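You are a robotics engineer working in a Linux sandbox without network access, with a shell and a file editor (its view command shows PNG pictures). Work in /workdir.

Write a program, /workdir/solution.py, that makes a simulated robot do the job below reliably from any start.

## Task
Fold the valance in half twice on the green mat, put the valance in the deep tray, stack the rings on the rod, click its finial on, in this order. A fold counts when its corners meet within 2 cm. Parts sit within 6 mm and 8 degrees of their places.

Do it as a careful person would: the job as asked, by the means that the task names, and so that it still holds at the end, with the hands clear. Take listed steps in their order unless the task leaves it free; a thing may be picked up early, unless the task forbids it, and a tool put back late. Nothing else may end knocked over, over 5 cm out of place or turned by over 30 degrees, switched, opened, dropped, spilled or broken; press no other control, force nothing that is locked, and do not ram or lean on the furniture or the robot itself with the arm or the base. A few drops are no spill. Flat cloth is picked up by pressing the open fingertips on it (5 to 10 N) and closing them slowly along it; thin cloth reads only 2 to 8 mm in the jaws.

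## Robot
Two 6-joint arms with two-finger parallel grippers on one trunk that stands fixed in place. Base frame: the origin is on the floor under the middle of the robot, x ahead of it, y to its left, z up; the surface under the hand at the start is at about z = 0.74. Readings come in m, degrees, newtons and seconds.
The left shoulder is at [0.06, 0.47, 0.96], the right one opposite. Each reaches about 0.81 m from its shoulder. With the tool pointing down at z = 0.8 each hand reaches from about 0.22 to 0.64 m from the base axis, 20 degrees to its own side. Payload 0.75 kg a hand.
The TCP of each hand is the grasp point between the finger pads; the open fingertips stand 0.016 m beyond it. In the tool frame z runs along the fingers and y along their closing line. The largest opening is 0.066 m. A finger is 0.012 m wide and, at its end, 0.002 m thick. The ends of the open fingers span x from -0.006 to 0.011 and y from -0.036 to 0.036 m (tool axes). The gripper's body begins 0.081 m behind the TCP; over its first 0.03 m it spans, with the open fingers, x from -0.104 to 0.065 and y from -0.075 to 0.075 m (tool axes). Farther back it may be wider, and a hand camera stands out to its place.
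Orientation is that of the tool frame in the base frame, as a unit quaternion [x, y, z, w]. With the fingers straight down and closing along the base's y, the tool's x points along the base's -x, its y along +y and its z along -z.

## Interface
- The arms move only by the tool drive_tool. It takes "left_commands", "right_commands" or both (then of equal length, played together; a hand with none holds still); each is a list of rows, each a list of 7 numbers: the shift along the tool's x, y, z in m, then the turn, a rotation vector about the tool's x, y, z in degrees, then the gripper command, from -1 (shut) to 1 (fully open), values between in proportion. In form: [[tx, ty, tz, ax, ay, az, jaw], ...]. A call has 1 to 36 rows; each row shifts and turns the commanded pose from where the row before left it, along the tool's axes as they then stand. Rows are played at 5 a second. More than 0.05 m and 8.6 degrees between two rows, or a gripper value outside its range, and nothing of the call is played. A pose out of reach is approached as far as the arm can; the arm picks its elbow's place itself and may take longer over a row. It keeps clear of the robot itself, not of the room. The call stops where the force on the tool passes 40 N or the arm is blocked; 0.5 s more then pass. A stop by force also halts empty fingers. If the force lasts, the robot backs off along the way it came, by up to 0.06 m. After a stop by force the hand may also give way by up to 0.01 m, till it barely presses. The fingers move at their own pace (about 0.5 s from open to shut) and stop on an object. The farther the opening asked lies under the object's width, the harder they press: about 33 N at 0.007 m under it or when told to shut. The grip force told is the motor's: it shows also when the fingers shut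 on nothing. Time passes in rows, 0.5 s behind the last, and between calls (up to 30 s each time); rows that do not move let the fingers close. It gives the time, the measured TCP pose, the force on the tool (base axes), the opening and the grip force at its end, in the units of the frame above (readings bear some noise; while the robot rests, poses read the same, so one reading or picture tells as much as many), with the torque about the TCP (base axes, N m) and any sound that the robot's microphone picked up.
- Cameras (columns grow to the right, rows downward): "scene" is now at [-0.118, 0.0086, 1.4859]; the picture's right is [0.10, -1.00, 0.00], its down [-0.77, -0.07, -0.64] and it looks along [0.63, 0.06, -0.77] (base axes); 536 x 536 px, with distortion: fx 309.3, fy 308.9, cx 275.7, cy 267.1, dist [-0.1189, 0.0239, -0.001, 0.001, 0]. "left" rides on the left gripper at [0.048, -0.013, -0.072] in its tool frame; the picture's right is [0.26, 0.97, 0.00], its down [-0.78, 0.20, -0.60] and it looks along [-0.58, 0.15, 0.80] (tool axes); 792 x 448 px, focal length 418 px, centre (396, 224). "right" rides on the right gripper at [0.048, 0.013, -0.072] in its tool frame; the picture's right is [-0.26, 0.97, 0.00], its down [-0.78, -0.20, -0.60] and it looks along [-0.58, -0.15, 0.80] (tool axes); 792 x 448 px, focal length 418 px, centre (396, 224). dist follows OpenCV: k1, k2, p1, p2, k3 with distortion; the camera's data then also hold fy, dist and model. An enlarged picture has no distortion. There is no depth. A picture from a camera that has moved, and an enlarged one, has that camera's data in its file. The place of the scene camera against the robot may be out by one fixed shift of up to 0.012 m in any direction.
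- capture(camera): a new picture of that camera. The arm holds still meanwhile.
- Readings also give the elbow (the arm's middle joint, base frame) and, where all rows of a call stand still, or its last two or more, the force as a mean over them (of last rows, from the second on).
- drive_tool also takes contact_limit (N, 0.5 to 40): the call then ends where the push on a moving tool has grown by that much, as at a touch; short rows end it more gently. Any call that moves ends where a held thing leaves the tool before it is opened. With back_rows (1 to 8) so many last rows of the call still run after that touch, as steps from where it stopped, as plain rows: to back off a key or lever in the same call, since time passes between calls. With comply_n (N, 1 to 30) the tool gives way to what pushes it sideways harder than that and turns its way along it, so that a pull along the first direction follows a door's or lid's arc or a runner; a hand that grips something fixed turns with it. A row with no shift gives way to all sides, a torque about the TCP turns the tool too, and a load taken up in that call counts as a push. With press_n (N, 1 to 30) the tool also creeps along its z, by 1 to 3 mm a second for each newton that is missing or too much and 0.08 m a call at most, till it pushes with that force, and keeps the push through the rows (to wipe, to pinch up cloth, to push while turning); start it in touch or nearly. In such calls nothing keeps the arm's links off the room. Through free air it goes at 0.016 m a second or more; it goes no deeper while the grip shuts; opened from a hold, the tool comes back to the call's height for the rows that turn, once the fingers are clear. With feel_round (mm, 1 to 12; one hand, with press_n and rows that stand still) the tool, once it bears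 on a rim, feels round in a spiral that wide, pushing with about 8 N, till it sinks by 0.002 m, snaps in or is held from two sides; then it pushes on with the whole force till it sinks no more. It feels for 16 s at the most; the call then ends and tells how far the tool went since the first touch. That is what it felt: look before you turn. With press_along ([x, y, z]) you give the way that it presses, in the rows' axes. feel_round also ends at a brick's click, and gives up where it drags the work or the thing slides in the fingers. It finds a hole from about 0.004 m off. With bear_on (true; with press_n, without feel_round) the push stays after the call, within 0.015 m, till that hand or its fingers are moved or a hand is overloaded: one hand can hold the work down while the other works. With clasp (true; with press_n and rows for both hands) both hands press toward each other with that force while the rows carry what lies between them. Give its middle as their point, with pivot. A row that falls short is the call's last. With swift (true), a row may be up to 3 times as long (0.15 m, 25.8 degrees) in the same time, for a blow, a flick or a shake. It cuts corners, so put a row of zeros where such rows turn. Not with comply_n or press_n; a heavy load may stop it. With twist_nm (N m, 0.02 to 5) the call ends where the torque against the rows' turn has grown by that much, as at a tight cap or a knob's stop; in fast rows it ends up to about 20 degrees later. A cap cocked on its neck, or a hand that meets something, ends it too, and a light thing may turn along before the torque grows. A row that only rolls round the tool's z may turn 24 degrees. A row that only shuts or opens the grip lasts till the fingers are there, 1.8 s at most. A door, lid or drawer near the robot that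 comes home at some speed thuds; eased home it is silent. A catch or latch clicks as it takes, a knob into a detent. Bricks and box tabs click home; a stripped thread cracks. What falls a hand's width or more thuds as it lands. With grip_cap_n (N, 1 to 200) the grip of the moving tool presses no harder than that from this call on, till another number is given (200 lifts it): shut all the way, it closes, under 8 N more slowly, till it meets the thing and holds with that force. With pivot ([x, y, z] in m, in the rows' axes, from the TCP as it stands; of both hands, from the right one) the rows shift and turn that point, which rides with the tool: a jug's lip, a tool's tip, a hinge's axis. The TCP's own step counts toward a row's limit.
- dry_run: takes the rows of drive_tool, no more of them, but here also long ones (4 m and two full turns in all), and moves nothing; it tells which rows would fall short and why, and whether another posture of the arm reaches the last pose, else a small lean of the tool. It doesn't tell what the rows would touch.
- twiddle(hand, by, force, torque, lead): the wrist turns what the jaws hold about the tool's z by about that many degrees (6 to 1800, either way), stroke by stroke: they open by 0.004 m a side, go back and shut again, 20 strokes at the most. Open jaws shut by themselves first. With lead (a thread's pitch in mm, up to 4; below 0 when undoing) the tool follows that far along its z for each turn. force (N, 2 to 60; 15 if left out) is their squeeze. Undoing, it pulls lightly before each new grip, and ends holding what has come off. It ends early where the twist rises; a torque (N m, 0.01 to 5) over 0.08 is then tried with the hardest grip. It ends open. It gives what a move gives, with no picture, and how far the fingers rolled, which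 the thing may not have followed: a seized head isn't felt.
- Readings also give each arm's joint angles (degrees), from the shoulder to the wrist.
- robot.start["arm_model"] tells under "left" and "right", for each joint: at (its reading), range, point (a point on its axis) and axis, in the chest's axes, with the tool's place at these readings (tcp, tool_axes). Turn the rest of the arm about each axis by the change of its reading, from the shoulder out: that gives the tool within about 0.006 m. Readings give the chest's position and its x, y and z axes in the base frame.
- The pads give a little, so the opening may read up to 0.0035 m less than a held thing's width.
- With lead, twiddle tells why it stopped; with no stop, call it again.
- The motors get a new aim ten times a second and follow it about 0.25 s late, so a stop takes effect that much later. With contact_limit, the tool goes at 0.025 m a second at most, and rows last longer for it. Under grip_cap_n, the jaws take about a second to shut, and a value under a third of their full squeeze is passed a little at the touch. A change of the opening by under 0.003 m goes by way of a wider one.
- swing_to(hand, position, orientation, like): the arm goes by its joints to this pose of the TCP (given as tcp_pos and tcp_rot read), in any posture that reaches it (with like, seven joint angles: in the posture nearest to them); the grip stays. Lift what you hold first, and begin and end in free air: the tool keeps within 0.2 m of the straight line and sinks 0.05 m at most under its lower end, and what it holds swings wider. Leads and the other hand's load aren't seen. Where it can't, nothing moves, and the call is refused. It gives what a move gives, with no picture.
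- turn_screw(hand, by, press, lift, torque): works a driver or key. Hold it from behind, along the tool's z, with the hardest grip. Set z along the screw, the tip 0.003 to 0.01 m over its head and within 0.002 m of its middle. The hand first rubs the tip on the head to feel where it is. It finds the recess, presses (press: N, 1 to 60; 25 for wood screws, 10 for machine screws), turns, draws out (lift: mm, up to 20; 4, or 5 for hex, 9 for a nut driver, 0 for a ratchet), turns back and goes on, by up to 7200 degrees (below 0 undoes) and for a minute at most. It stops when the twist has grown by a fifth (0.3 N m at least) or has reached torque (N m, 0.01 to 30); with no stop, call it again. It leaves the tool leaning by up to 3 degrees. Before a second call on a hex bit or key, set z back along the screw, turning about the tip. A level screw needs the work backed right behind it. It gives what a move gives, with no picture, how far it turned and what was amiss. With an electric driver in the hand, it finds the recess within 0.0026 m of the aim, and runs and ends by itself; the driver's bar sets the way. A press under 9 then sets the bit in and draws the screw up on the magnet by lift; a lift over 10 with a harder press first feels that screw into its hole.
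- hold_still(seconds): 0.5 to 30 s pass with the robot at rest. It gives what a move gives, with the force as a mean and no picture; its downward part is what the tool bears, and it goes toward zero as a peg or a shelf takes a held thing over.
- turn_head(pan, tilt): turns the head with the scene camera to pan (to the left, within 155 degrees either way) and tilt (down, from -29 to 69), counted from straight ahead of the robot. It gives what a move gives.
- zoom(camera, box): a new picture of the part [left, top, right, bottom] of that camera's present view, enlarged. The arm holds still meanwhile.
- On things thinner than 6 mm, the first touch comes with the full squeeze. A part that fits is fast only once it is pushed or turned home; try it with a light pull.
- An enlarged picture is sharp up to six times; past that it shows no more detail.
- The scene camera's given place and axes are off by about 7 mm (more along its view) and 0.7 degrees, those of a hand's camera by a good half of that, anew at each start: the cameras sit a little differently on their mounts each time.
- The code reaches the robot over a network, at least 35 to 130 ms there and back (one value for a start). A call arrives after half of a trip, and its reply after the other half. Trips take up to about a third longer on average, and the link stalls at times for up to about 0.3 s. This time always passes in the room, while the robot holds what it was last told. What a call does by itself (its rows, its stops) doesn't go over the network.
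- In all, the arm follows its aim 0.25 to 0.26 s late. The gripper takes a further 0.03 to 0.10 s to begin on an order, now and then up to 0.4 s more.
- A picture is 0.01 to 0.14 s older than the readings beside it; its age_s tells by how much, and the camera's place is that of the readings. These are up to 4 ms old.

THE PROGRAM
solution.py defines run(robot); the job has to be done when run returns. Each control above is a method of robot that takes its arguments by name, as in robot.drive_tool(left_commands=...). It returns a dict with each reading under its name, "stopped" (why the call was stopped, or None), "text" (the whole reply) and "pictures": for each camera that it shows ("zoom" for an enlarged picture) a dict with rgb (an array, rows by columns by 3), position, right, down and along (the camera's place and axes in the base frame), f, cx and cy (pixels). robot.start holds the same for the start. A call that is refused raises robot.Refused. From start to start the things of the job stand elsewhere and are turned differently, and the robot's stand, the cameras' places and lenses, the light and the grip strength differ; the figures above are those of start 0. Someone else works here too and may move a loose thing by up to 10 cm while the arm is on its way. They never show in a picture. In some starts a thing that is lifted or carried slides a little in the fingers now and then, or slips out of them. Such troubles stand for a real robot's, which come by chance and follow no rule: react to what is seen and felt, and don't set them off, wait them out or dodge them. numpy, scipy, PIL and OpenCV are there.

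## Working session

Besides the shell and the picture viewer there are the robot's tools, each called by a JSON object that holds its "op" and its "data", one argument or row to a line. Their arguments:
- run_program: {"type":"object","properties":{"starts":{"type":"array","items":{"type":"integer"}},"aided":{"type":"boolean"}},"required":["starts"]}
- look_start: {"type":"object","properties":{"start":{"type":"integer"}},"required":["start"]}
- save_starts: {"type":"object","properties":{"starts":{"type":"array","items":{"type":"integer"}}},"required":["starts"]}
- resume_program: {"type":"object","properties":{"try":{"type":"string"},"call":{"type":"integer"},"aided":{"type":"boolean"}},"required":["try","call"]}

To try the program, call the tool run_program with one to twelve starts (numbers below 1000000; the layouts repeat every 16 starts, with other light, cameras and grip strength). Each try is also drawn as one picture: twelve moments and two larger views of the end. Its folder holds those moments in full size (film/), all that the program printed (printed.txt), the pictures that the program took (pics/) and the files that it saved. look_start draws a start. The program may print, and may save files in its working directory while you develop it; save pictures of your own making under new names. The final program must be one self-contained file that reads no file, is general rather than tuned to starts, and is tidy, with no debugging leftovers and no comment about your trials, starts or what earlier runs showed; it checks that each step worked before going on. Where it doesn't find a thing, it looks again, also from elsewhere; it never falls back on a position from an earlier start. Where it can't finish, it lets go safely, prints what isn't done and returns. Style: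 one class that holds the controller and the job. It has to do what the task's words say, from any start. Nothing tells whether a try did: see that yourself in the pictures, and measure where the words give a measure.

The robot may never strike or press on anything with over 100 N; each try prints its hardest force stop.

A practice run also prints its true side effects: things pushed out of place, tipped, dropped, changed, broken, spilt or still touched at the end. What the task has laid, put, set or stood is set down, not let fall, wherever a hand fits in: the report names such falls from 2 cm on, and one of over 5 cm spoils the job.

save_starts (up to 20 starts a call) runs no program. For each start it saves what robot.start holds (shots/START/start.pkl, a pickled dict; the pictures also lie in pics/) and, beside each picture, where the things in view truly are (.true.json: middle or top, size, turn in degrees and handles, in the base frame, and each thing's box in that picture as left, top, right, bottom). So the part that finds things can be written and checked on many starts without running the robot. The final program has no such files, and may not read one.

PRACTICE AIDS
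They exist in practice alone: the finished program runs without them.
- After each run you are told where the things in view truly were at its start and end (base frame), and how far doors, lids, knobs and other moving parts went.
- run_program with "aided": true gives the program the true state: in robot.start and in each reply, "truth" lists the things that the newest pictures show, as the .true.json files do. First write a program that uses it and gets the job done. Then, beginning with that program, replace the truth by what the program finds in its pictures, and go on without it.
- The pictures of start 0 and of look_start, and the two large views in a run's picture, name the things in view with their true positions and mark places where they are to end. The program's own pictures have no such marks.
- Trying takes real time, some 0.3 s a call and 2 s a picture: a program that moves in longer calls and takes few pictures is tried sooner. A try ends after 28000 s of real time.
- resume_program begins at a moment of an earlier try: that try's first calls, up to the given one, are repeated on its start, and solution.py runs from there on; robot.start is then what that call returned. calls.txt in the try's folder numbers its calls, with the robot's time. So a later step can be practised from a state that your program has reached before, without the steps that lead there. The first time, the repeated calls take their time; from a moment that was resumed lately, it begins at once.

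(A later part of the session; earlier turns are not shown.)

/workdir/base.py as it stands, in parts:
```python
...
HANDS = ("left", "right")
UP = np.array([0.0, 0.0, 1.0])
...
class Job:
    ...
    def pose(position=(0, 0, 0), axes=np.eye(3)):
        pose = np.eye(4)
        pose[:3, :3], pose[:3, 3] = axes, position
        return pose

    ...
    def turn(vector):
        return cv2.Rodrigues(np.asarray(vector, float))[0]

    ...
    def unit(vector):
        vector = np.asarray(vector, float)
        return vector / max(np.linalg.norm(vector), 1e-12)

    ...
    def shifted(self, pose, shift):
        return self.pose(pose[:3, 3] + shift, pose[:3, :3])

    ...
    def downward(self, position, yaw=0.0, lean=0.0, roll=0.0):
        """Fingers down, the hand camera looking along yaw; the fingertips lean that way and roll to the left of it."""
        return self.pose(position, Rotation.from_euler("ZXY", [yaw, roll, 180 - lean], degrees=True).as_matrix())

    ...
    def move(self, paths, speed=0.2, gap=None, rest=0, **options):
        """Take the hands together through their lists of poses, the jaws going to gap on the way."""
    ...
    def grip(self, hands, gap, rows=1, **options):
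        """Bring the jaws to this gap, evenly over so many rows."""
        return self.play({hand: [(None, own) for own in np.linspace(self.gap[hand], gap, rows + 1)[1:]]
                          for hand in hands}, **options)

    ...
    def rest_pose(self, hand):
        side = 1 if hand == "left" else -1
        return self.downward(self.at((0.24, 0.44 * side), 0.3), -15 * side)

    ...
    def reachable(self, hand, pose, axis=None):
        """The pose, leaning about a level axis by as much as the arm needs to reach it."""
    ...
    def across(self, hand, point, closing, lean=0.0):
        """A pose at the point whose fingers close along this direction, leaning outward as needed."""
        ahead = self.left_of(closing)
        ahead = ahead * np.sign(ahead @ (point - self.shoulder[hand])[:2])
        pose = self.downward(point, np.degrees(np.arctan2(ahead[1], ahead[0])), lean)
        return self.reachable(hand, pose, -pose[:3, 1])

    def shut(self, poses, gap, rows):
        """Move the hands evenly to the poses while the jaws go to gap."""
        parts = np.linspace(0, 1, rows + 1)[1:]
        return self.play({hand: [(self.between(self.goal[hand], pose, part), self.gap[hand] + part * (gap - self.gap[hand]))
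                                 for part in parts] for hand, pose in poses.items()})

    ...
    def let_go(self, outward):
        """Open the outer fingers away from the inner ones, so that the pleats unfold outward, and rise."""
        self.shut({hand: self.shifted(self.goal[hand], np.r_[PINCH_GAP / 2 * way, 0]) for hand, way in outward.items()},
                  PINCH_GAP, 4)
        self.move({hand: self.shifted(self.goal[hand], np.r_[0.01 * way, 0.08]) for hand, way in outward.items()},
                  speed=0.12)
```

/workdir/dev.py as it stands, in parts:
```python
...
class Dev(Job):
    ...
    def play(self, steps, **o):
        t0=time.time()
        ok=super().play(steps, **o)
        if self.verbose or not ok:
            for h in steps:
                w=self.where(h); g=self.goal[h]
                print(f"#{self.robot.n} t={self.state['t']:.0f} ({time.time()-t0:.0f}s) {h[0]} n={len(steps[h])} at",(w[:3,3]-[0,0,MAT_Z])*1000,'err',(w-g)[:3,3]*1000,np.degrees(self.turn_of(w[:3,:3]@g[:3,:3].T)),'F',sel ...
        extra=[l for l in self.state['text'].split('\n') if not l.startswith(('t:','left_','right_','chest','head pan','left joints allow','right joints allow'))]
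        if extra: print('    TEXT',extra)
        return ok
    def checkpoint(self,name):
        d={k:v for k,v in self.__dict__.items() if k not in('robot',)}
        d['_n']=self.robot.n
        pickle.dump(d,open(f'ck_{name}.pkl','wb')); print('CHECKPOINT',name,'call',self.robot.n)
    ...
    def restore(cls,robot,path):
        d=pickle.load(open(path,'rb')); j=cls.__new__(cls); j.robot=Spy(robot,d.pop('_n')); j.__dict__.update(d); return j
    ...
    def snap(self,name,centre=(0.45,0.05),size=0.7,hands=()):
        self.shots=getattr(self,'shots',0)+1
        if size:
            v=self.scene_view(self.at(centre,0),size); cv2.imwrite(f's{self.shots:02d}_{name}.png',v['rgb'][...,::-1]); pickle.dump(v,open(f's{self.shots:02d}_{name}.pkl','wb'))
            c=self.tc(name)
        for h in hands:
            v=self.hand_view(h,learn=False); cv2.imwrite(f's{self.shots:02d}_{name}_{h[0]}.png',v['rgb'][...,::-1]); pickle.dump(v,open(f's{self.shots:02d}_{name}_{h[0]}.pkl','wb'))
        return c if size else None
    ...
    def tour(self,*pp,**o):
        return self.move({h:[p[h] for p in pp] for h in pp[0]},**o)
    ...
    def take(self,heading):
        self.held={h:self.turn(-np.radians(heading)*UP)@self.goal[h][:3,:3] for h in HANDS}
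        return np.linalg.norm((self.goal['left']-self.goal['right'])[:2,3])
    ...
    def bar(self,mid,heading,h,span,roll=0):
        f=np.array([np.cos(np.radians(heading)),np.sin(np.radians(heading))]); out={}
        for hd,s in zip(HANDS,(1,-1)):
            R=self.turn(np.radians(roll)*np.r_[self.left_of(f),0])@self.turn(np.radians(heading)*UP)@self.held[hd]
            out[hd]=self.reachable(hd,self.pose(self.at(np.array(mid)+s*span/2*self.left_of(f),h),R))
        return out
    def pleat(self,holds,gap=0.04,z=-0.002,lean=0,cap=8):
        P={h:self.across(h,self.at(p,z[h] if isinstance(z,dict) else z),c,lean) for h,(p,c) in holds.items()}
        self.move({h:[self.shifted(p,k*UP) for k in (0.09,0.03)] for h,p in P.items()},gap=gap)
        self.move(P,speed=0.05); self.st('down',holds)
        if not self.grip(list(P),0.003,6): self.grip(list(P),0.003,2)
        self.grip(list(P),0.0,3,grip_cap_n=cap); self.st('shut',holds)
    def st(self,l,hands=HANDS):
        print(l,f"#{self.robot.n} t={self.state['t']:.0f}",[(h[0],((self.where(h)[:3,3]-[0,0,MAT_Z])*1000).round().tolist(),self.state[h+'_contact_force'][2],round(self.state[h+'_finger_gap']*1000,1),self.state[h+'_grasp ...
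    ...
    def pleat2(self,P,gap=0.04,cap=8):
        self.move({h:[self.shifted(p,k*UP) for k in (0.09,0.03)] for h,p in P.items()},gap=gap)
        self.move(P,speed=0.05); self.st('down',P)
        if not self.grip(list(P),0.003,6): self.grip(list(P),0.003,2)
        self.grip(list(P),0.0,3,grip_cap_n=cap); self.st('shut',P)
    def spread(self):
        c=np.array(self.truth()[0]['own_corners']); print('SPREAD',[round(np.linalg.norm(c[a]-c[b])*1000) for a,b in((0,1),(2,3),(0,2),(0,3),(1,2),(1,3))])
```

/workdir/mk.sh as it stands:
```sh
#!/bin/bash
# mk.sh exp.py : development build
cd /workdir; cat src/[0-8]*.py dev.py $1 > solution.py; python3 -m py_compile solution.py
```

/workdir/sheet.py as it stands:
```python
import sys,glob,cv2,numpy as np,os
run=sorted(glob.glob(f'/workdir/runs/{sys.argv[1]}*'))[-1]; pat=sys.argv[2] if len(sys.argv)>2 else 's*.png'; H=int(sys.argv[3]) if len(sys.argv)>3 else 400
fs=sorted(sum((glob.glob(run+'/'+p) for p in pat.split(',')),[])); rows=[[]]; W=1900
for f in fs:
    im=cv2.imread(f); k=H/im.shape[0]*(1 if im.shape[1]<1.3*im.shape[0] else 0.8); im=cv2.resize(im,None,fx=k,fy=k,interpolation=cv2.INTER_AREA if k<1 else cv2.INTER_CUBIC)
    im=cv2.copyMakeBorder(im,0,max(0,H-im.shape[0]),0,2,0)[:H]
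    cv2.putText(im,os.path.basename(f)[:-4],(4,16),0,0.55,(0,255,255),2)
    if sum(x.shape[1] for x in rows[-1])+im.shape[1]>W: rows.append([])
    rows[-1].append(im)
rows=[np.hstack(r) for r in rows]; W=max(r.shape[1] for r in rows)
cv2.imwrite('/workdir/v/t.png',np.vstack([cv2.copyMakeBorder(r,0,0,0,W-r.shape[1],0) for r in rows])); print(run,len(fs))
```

View /workdir/v/t.png

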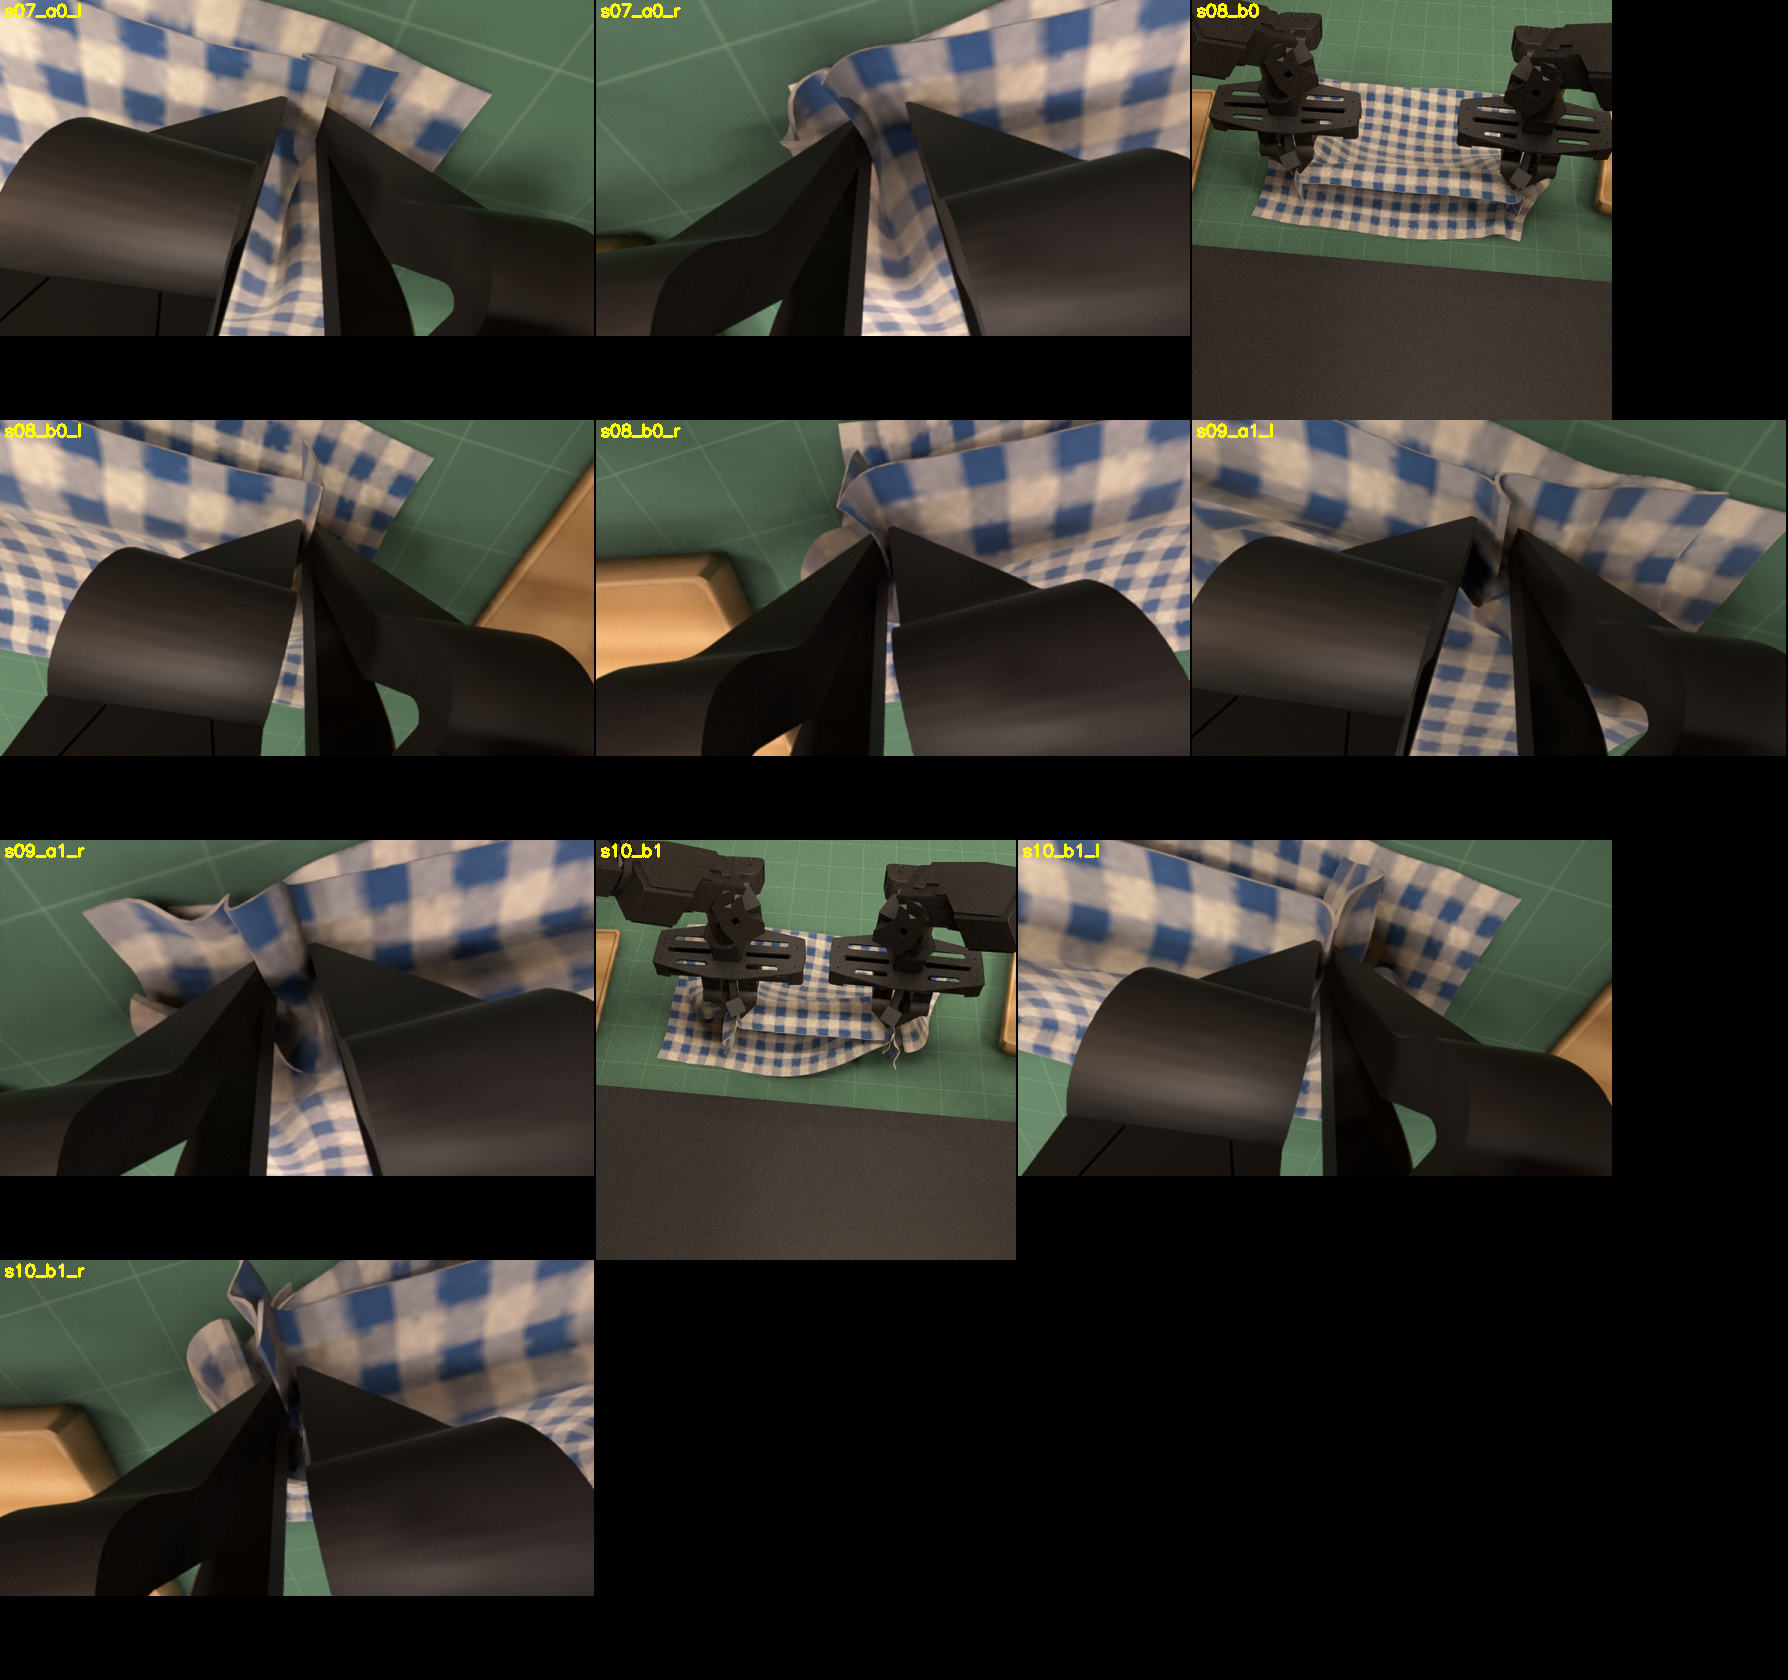

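```bash
cd /workdir && cat >> dev.py <<'EOF'
    def straddle(self,holds,gap=0.042,tilt=5,z=-0.002,lean=0,cap=8,rows=7):
        # holds: hand -> (edge, inward, depth)
        def at(h,g):
            edge,inward,depth=holds[h]
            P=self.across(h,self.at(edge+(depth-gap/2)*inward,0),inward,lean)
            R=self.turn(np.radians(tilt)*np.cross(np.r_[inward,0],UP))@P[:3,:3]
            ax=R[:,1]*np.sign(R[:2,1]@inward)
            return self.pose(self.at(edge+(depth-g)*inward,z+0.005*np.linalg.norm(P[:2,2]))+g/2*ax,R)
        self.move({h:[self.shifted(at(h,gap),k*UP) for k in (0.09,0.03)] for h in holds},gap=gap)
        self.move({h:at(h,gap) for h in holds},speed=0.05); self.st('down',holds)
        if not self.shut({h:at(h,0.004) for h in holds},0.004,rows): self.shut({h:at(h,0.004) for h in holds},0.004,2)
        self.grip(list(holds),0.0,3,grip_cap_n=cap); self.st('shut',holds)
EOF
cat > e19.py <<'EOF'
def run(robot):
    j=Dev.restore(robot,'/workdir/runs/021_start0/ck_fold1.pkl'); j.verbose=False
    n,f=np.array([0.2485,0.0303]),np.array([0.4916,0.035]); d=j.unit(f-n)
    hd=np.degrees(np.arctan2(*d[::-1]))
    j.straddle({'left':(f,-d,0.022),'right':(n,d,0.032)},lean=15)
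    j.snap('shut',(0.4,0.03),0.5,HANDS)
    span=j.take(hd-90)+0.003; m=(j.goal['left']+j.goal['right'])[:2,3]/2; print(span)
    j.tour(j.bar(m,hd-90,0.10,span),j.bar(m,-90,0.20,span),speed=0.12)
    j.st('lift'); j.snap('lift',(0.45,0.03),0.7,HANDS)
    x=m[0]+0.0
    j.tour(j.bar((x,0.13),-90,0.195,span),speed=0.12,rest=4); j.st('hang')
    j.checkpoint('hang')
    j.tour(j.bar((x,0.118),-90,0.17,span),j.bar((x,0.04),-90,0.11,span),j.bar((x,-0.02),-90,0.05,span),j.bar((x,-0.055),-90,0.016,span),speed=0.1)
    j.st('laid'); j.snap('laid',(0.4,0.03),0.5)
    j.let_go({'left':d,'right':-d})
    j.move({h:j.rest_pose(h) for h in HANDS})
    j.snap('done',(0.4,0.03),0.4); j.spread()
    j.checkpoint('fold2')
EOF
./mk.sh e19.py
```

```text
(no output)
```

{"op": "resume_program", "data": {
  "try": "021_start0",
  "call": 50,
  "aided": true
}}

```text
start 0: the program ran to its end; ended at 102 s after 18 calls; force stops 0; side effects: none; picture: runs/024_start0/film.png
truly, at the start (base frame, m): valance middle [0.434, 0.061, 0.746], its own corners [[0.379, 0.039, 0.742], [0.331, -0.185, 0.745], [0.425, 0.087, 0.754], [0.553, 0.305, 0.742]], 60% lying open; green mat top [0.612, 0.069, 0.74], turned -90.0 degrees; order tray top [0.427, -0.34, 0.745], turned -102.0 degrees; curtain ring rod middle [0.562, 0.37, 0.785], turned -88.0 degrees; curtain ring middle [0.291, 0.534, 0.745], turned 118.0 degrees; curtain ring middle [0.272, 0.398, 0.75], turned 27.0 degrees; curtain ring middle [0.337, 0.41, 0.75], turned -87.0 degrees; curtain ring middle [0.424, 0.552, 0.745], turned 167.0 degrees; curtain ring middle [0.554, 0.462, 0.745], turned -69.0 degrees; ball finial middle [0.478, 0.454, 0.755], turned -60.0 degrees; curtain ring tray middle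 [0.337, 0.375, 0.744], turned -87.0 degrees; deep tray middle [0.427, -0.34, 0.755], turned -102.0 degrees
truly, at the end (base frame, m): valance middle [0.466, 0.057, 0.756], its own corners [[0.46, 0.003, 0.742], [0.456, 0.01, 0.741], [0.463, 0.19, 0.741], [0.454, 0.177, 0.743]], 17% lying open; green mat top [0.612, 0.069, 0.74], turned -90.0 degrees; order tray top [0.427, -0.34, 0.745], turned -102.0 degrees; curtain ring rod middle [0.562, 0.37, 0.785], turned -88.0 degrees; curtain ring middle [0.291, 0.534, 0.745], turned 118.0 degrees; curtain ring middle [0.272, 0.398, 0.75], turned 27.0 degrees; curtain ring middle [0.337, 0.41, 0.75], turned -87.0 degrees; curtain ring middle [0.424, 0.552, 0.745], turned 167.0 degrees; curtain ring middle [0.554, 0.462, 0.745], turned -69.0 degrees; ball finial middle [0.478, 0.454, 0.755], turned -60.0 degrees; curtain ring tray middle [0.337, 0.375, 0.744], turned -87.0 degrees; bobbin case middle [0.35, -0.57, 0.747], turned -90.0 degrees; hem guide middle [0.275, -0.614, 0.748], turned -90.0 degrees; deep tray middle [0.427, -0.34, 0.755], turned -102.0 degrees; wound bobbin middle [0.35, -0.64, 0.746], turned -90.0 degrees; bobbin cover middle [0.445, -0.575, 0.758], turned -90.0 degrees
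down #52 t=83 [('l', [492.0, 35.0, 3.0], 1.1, 41.8, 0.1), ('r', [260.0, 29.0, 3.0], 10.4, 41.8, 0.3)]
shut #54 t=87 [('l', [475.0, 34.0, 3.0], 1.3, 2.7, 11.5), ('r', [278.0, 35.0, 3.0], 5.1, 11.3, 6.5)]
TRUTH shut [[256, -140, 4], [259, -133, 1], [263, 209, 1], [263, 194, 3]] top 0.768 open 0.47 
0.19616065094053997
#58 t=89 (5s) l n=10 at [475.2  33.4  39.1] err [0. 0. 0.] [0. 0. 0.] F [0.7, -0.5, -0.4] gap 2.2 9.7  stopped in row 4 (right hand): the held thing left the tool; the commanded pose is now the measured one
#58 t=89 (5s) r n=10 at [279.2  34.1  39.9] err [0. 0. 0.] [0. 0. 0.] F [0.7, -0.4, 0.8] gap 0.0 20.8  stopped in row 4 (right hand): the held thing left the tool; the commanded pose is now the measured one
    TEXT ['stopped in row 4 (right hand): the held thing left the tool; the commanded pose is now the measured one']
lift #58 t=89 [('l', [475.0, 33.0, 39.0], -0.4, 2.2, 9.7), ('r', [279.0, 34.0, 40.0], 0.8, 0.0, 20.8)]
TRUTH lift [[266, -144, 5], [269, -137, 1], [279, 208, 1], [278, 193, 3]] top 0.79 open 0.46 
hang #62 t=92 [('l', [475.0, 129.0, 205.0], -2.2, 2.2, 10.4), ('r', [279.0, 132.0, 204.0], -1.2, 0.0, 20.4)]
CHECKPOINT hang call 62
laid #63 t=96 [('l', [478.0, -57.0, 25.0], 1.5, 2.2, 10.2), ('r', [279.0, -52.0, 17.0], 0.8, 0.0, 21.0)]
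TRUTH laid [[458, -1, 2], [454, 6, 1], [461, 186, 1], [452, 173, 3]] top 0.796 open 0.17 
TRUTH done [[458, -1, 2], [454, 6, 1], [461, 186, 1], [452, 173, 3]] top 0.794 open 0.17 
SPREAD [8, 16, 187, 174, 180, 167]
CHECKPOINT fold2 call 68
```

```bash
cd /workdir && python3 sheet.py 024 's*.png' 420
```

```text
/workdir/runs/024_start0 8
```

View /workdir/v/t.png

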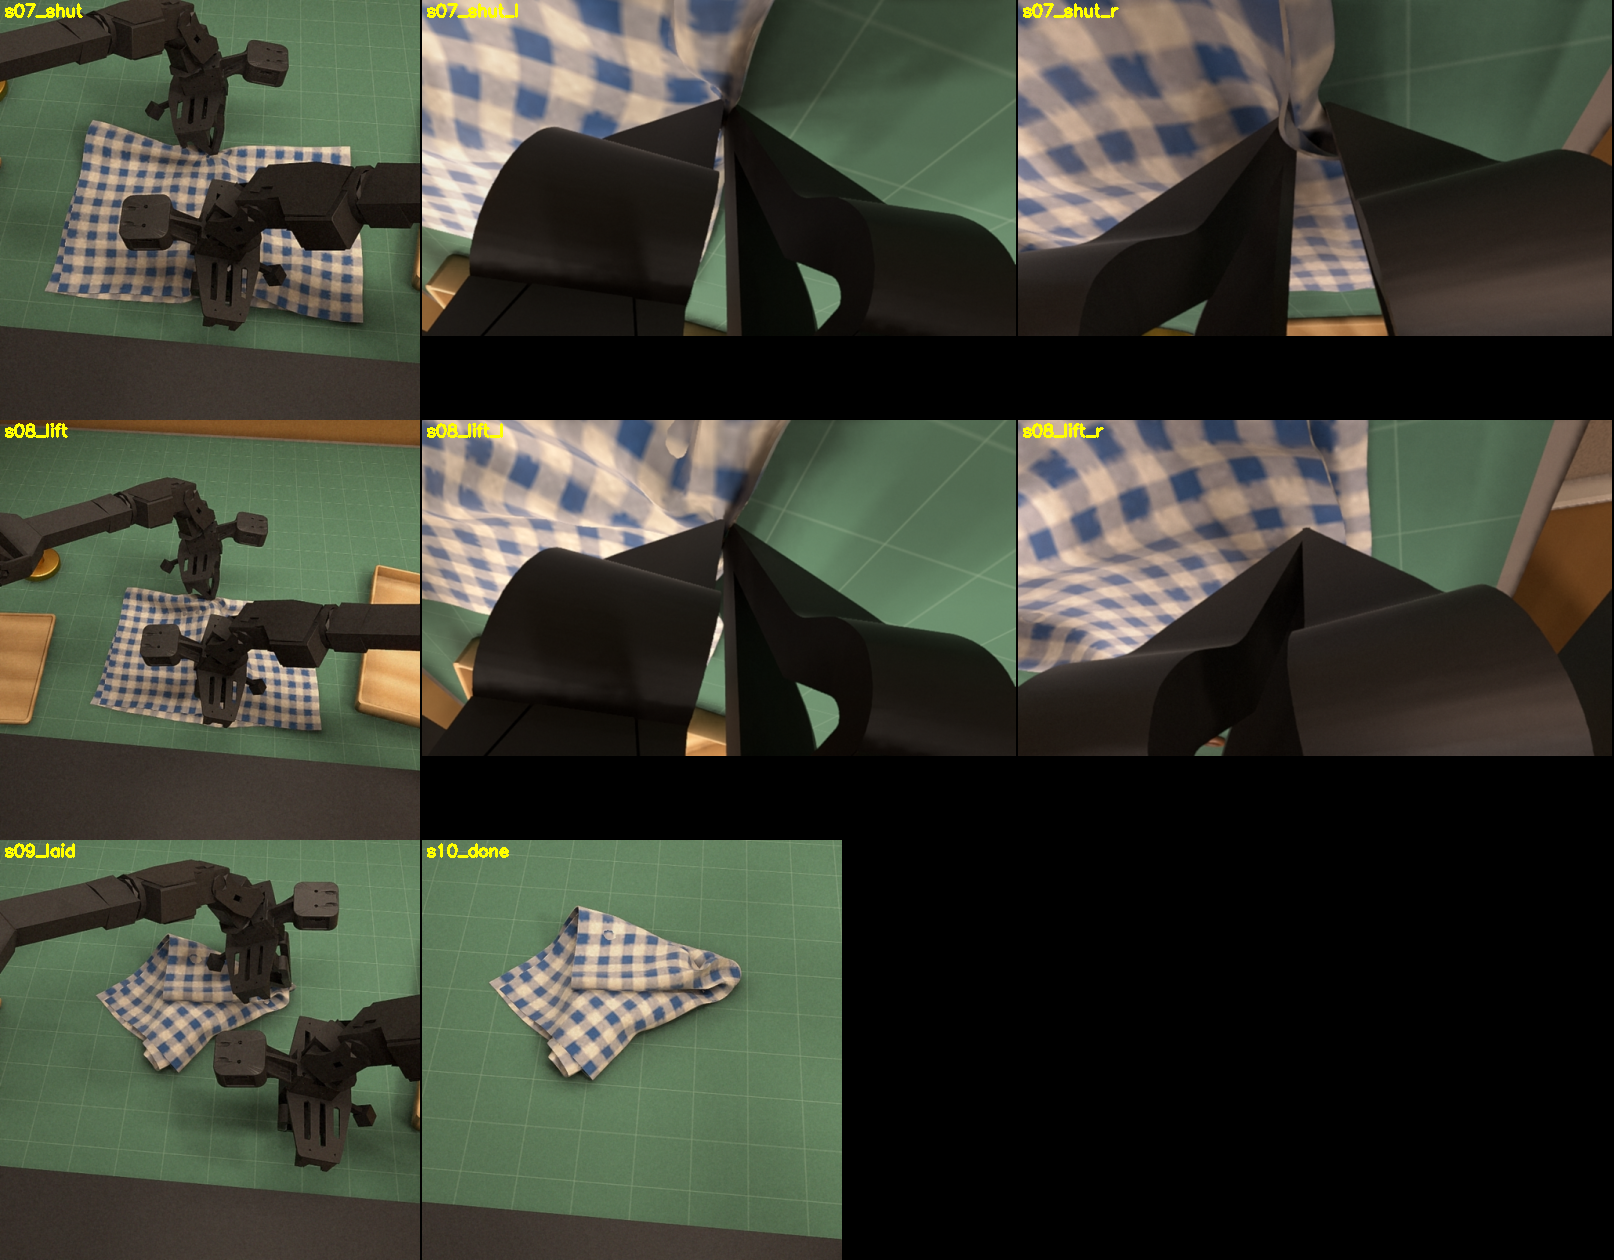

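```bash
cd /workdir && cat > e20.py <<'EOF'
def run(robot):
    j=Dev.restore(robot,'/workdir/runs/021_start0/ck_fold1.pkl'); j.verbose=False
    X=np.array([1.0,0])
    for n,(H,tilt) in enumerate((({'left':(np.array([0.254,0.17]),X,0.040),'right':(np.array([0.254,-0.11]),X,0.048)},5),({'left':(np.array([0.2485,0.06]),X,0.046)},0),({'right':(np.array([0.25,-0.02]),X,0.046)},10))):
        j.straddle(H,gap=0.06,tilt=tilt,cap=12,rows=9)
        j.snap(f'a{n}',(0,0),0,H)
        G=dict(j.goal)
        j.move({h:j.shifted(G[h],[0.01,0,0.05]) for h in H},speed=0.1); j.st('lift',H)
        j.snap(f'b{n}',(0.3,0.03),0.5,H)
        j.move({h:j.shifted(G[h],0.01*UP) for h in H},speed=0.1)
        j.let_go({h:-X for h in H})
        j.move({h:j.rest_pose(h) for h in H})
    j.snap('end',(0.36,0.03),0.5)
EOF
./mk.sh e20.py
```

```text
(no output)
```

{"op": "resume_program", "data": {
  "try": "021_start0",
  "call": 50,
  "aided": true
}}

```text
start 0: the program ran to its end; ended at 134 s after 40 calls; force stops 1, the hardest at 41 N; side effects: none; picture: runs/025_start0/film.png
truly, at the start (base frame, m): valance middle [0.434, 0.061, 0.746], its own corners [[0.379, 0.039, 0.742], [0.331, -0.185, 0.745], [0.425, 0.087, 0.754], [0.553, 0.305, 0.742]], 60% lying open; green mat top [0.612, 0.069, 0.74], turned -90.0 degrees; order tray top [0.427, -0.34, 0.745], turned -102.0 degrees; curtain ring rod middle [0.562, 0.37, 0.785], turned -88.0 degrees; curtain ring middle [0.291, 0.534, 0.745], turned 118.0 degrees; curtain ring middle [0.272, 0.398, 0.75], turned 27.0 degrees; curtain ring middle [0.337, 0.41, 0.75], turned -87.0 degrees; curtain ring middle [0.424, 0.552, 0.745], turned 167.0 degrees; curtain ring middle [0.554, 0.462, 0.745],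 turned -69.0 degrees; ball finial middle [0.478, 0.454, 0.755], turned -60.0 degrees; curtain ring tray middle [0.337, 0.375, 0.744], turned -87.0 degrees; deep tray middle [0.427, -0.34, 0.755], turned -102.0 degrees
truly, at the end (base frame, m): valance middle [0.371, 0.036, 0.744], its own corners [[0.246, -0.116, 0.741], [0.262, -0.134, 0.741], [0.261, 0.218, 0.741], [0.251, 0.183, 0.743]], 49% lying open; green mat top [0.612, 0.069, 0.74], turned -90.0 degrees; order tray top [0.427, -0.34, 0.745], turned -102.0 degrees; curtain ring rod middle [0.562, 0.37, 0.785], turned -88.0 degrees; curtain ring middle [0.291, 0.534, 0.745], turned 118.0 degrees; curtain ring middle [0.272, 0.398, 0.75], turned 27.0 degrees; curtain ring middle [0.337, 0.41, 0.75], turned -87.0 degrees; curtain ring middle [0.424, 0.552, 0.745], turned 167.0 degrees; curtain ring middle [0.554, 0.462, 0.745], turned -69.0 degrees; ball finial middle [0.478, 0.454, 0.755], turned -60.0 degrees; curtain ring tray middle [0.337, 0.375, 0.744], turned -87.0 degrees; hem guide middle [0.275, -0.614, 0.748], turned -90.0 degrees; bobbin case middle [0.35, -0.57, 0.747], turned -90.0 degrees; deep tray middle [0.427, -0.34, 0.755], turned -102.0 degrees; wound bobbin middle [0.35, -0.64, 0.746], turned -90.0 degrees; bobbin cover middle [0.445, -0.575, 0.758], turned -90.0 degrees
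41 N (the readings are from after the stop); the commanded pose is now the measured one
    TEXT ['stops so far: 1, the hardest at 41 N', 'stopped in row 9 (left hand): the force on the tool passed its limit at 41 N (the readings are from after the stop); the commanded pose is now the measured one']
    TEXT ['stops so far: 1, the hardest at 41 N']
    TEXT ['stops so far: 1, the hardest at 41 N']
shut #55 t=89 [('l', [297.0, 164.0, 4.0], 0.9, 10.0, 11.2), ('r', [306.0, -104.0, 6.0], 2.4, 10.0, 10.4)]
    TEXT ['stops so far: 1, the hardest at 41 N']
lift #58 t=91 [('l', [304.0, 166.0, 55.0], -0.9, 10.0, 11.5), ('r', [312.0, -106.0, 56.0], -1.5, 8.9, 16.7)]
TRUTH b0 [[292, -141, 56], [267, -138, 1], [259, 214, 1], [293, 194, 51]] top 0.816 open 0.49 
    TEXT ['stops so far: 1, the hardest at 41 N']
    TEXT ['stops so far: 1, the hardest at 41 N']
    TEXT ['stops so far: 1, the hardest at 41 N']
    TEXT ['stops so far: 1, the hardest at 41 N']
    TEXT ['stops so far: 1, the hardest at 41 N']
    TEXT ['stops so far: 1, the hardest at 41 N']
down #67 t=103 [('l', [268.0, 57.0, 4.0], 0.1, 60.2, 0.0)]
    TEXT ['stops so far: 1, the hardest at 41 N']
    TEXT ['stops so far: 1, the hardest at 41 N']
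shut #69 t=107 [('l', [296.0, 56.0, 6.0], 0.7, 0.5, 0.1)]
    TEXT ['stops so far: 1, the hardest at 41 N']
lift #71 t=108 [('l', [304.0, 56.0, 54.0], -1.8, 0.5, 0.0)]
TRUTH b1 [[268, -150, 6], [258, -138, 1], [259, 214, 1], [272, 197, 3]] top 0.767 open 0.5 
    TEXT ['stops so far: 1, the hardest at 41 N']
    TEXT ['stops so far: 1, the hardest at 41 N']
    TEXT ['stops so far: 1, the hardest at 41 N']
    TEXT ['stops so far: 1, the hardest at 41 N']
    TEXT ['stops so far: 1, the hardest at 41 N']
    TEXT ['stops so far: 1, the hardest at 41 N']
down #79 t=120 [('r', [267.0, -16.0, 12.0], 0.8, 59.9, 0.0)]
    TEXT ['stops so far: 1, the hardest at 41 N']
    TEXT ['stops so far: 1, the hardest at 41 N']
shut #81 t=125 [('r', [297.0, -16.0, 8.0], 0.1, 2.2, 14.1)]
    TEXT ['stops so far: 1, the hardest at 41 N']
lift #83 t=126 [('r', [306.0, -15.0, 58.0], -1.1, 2.4, 14.9)]
TRUTH b2 [[250, -108, 1], [261, -138, 1], [259, 214, 1], [249, 179, 2]] top 0.812 open 0.49 
    TEXT ['stops so far: 1, the hardest at 41 N']
    TEXT ['stops so far: 1, the hardest at 41 N']
    TEXT ['stops so far: 1, the hardest at 41 N']
    TEXT ['stops so far: 1, the hardest at 41 N']
TRUTH end [[244, -120, 1], [260, -138, 1], [259, 214, 1], [249, 179, 3]] top 0.773 open 0.49
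```

```bash
cd /workdir && python3 sheet.py 025 's*.png' 420
```

```text
/workdir/runs/025_start0 12
```

View /workdir/v/t.png

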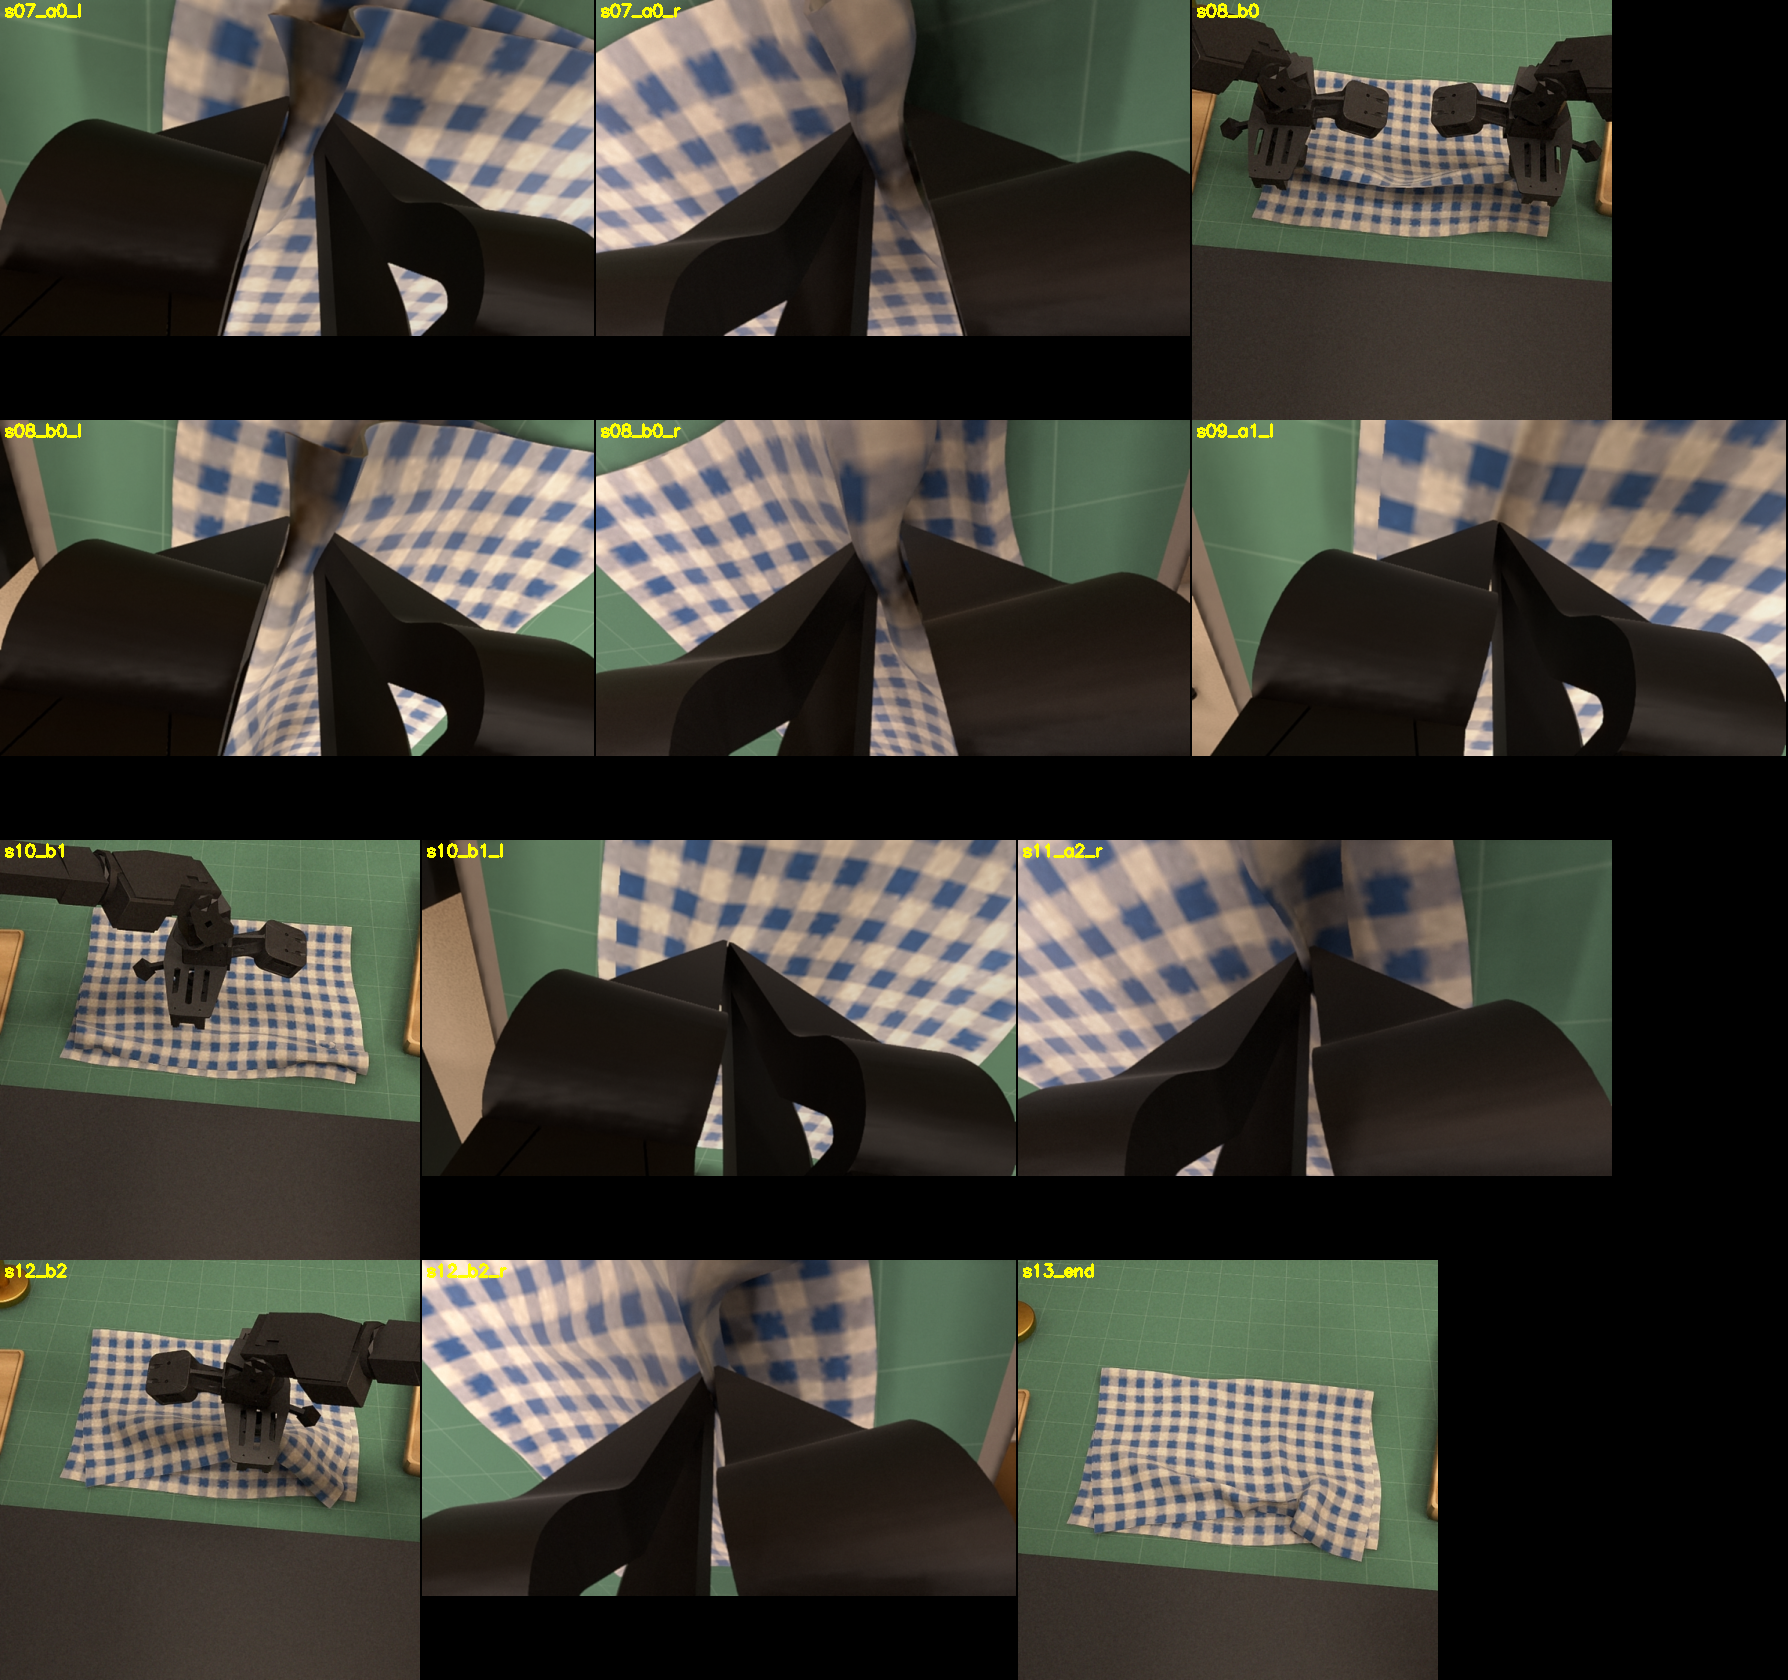

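```bash
cd /workdir && head -8 runs/025_start0/printed.txt | cut -c1-330; sed -i "s/'left joints allow','right joints allow'/'left joints allow','right joints allow','stops so far','stopped in'/" dev.py; sed -n 50,58p runs/025_start0/calls.txt | cut -c1-400
```

```text
down #52 t=83 [('l', [263.0, 172.0, 2.0], 8.7, 59.7, 0.3), ('r', [270.0, -110.0, 2.0], 7.7, 59.7, 0.4)]
#53 t=85 (9s) l n=9 at [261.5 170.    0.5] err [0. 0. 0.] [0. 0. 0.] F [0.0, -0.1, 4.7] gap 54.3 0.2  stopped in row 9 (left hand): the force on the tool passed its limit at 41 N (the readings are from after the stop); the commanded pose is now the measured one
#53 t=85 (9s) r n=9 at [ 272.  -106.3    0.9] err [0. 0. 0.] [0. 0. 0.] F [-1.5, -2.4, 6.3] gap 42.4 0.6  stopped in row 9 (left hand): the force on the tool passed its limit at 41 N (the readings are from after the stop); the commanded pose is now the measured one
    TEXT ['stops so far: 1, the hardest at 41 N', 'stopped in row 9 (left hand): the force on the tool passed its limit at 41 N (the readings are from after the stop); the commanded pose is now the measured one']
    TEXT ['stops so far: 1, the hardest at 41 N']
    TEXT ['stops so far: 1, the hardest at 41 N']
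shut #55 t=89 [('l', [297.0, 164.0, 4.0], 0.9, 10.0, 11.2), ('r', [306.0, -104.0, 6.0], 2.4, 10.0, 10.4)]
    TEXT ['stops so far: 1, the hardest at 41 N']
50 78.3 s zoom
51 81.5 s drive_tool
52 82.7 s drive_tool
53 85.1 s drive_tool
54 86.7 s drive_tool
55 89.4 s drive_tool
56 89.5 s capture
57 89.6 s capture
58 91.3 s drive_tool
```

```bash
cd /workdir && sed -i 's/if not self.grip(list(P),0.003,6): self.grip(list(P),0.003,2)/if not self.grip(list(P),0.003,6,grip_cap_n=200): self.grip(list(P),0.003,2)/' dev.py && cat > e21.py <<'EOF'
def run(robot):
    j=Dev.restore(robot,'/workdir/runs/021_start0/ck_fold1.pkl'); j.verbose=False
    n,f=np.array([0.2485,0.0303]),np.array([0.4916,0.035]); d=j.unit(f-n)
    hd=np.degrees(np.arctan2(*d[::-1]))
    R=lambda s,z:j.downward(j.at(n+s*d,z),hd+180)
    L=j.downward(j.at(f-0.009*d,-0.002),hd); L=j.reachable('left',L,-L[:3,1])
    j.move({'left':j.downward(j.at((0.45,0.2),0.15),0),'right':[j.downward(j.at((0.3,-0.1),0.15),120)][0]})
    j.move({'right':[R(0.03,0.08),R(0.03,0.03)]},gap=0.04); j.move({'right':R(0.03,0.001)},speed=0.05); j.st('on')
    j.move({'right':R(0.052,0.001)},speed=0.03); j.st('dragged')
    j.move({'right':[R(0.052,0.025),R(0.008,0.03)]},speed=0.1)
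    j.snap('exposed',(0.3,0.03),0.4,['right'])
    j.pleat2({'left':L,'right':R(0.008,-0.002)},gap=0.04)
    j.snap('shut',(0,0),0,HANDS)
    span=j.take(hd-90)+0.002; m=(j.goal['left']+j.goal['right'])[:2,3]/2; print(span)
    j.tour(j.bar(m,hd-90,0.10,span),j.bar(m,-90,0.20,span),speed=0.12)
    j.st('lift'); j.snap('lift',(0.45,0.03),0.7,HANDS)
    x=m[0]+0.0
    j.tour(j.bar((x,0.13),-90,0.185,span),speed=0.12,rest=4); j.st('hang')
    j.checkpoint('hang')
    j.tour(j.bar((x,0.118),-90,0.16,span),j.bar((x,0.04),-90,0.10,span),j.bar((x,-0.02),-90,0.045,span),j.bar((x,-0.05),-90,0.014,span),speed=0.1)
    j.st('laid'); j.snap('laid',(0.4,0.03),0.5)
    j.grip(HANDS,0.028,2)
    j.tour(j.bar((x,-0.08),-90,0.025,span),j.bar((x,-0.08),-90,0.1,span),speed=0.1)
    j.move({'left':j.downward(j.at((0.45,0.25),0.15),0),'right':j.downward(j.at((0.3,-0.15),0.15),120)})
    j.move({h:j.rest_pose(h) for h in HANDS})
    j.snap('done',(0.4,0.03),0.4); j.spread()
    j.checkpoint('fold2')
EOF
./mk.sh e21.py
```

```text
(no output)
```

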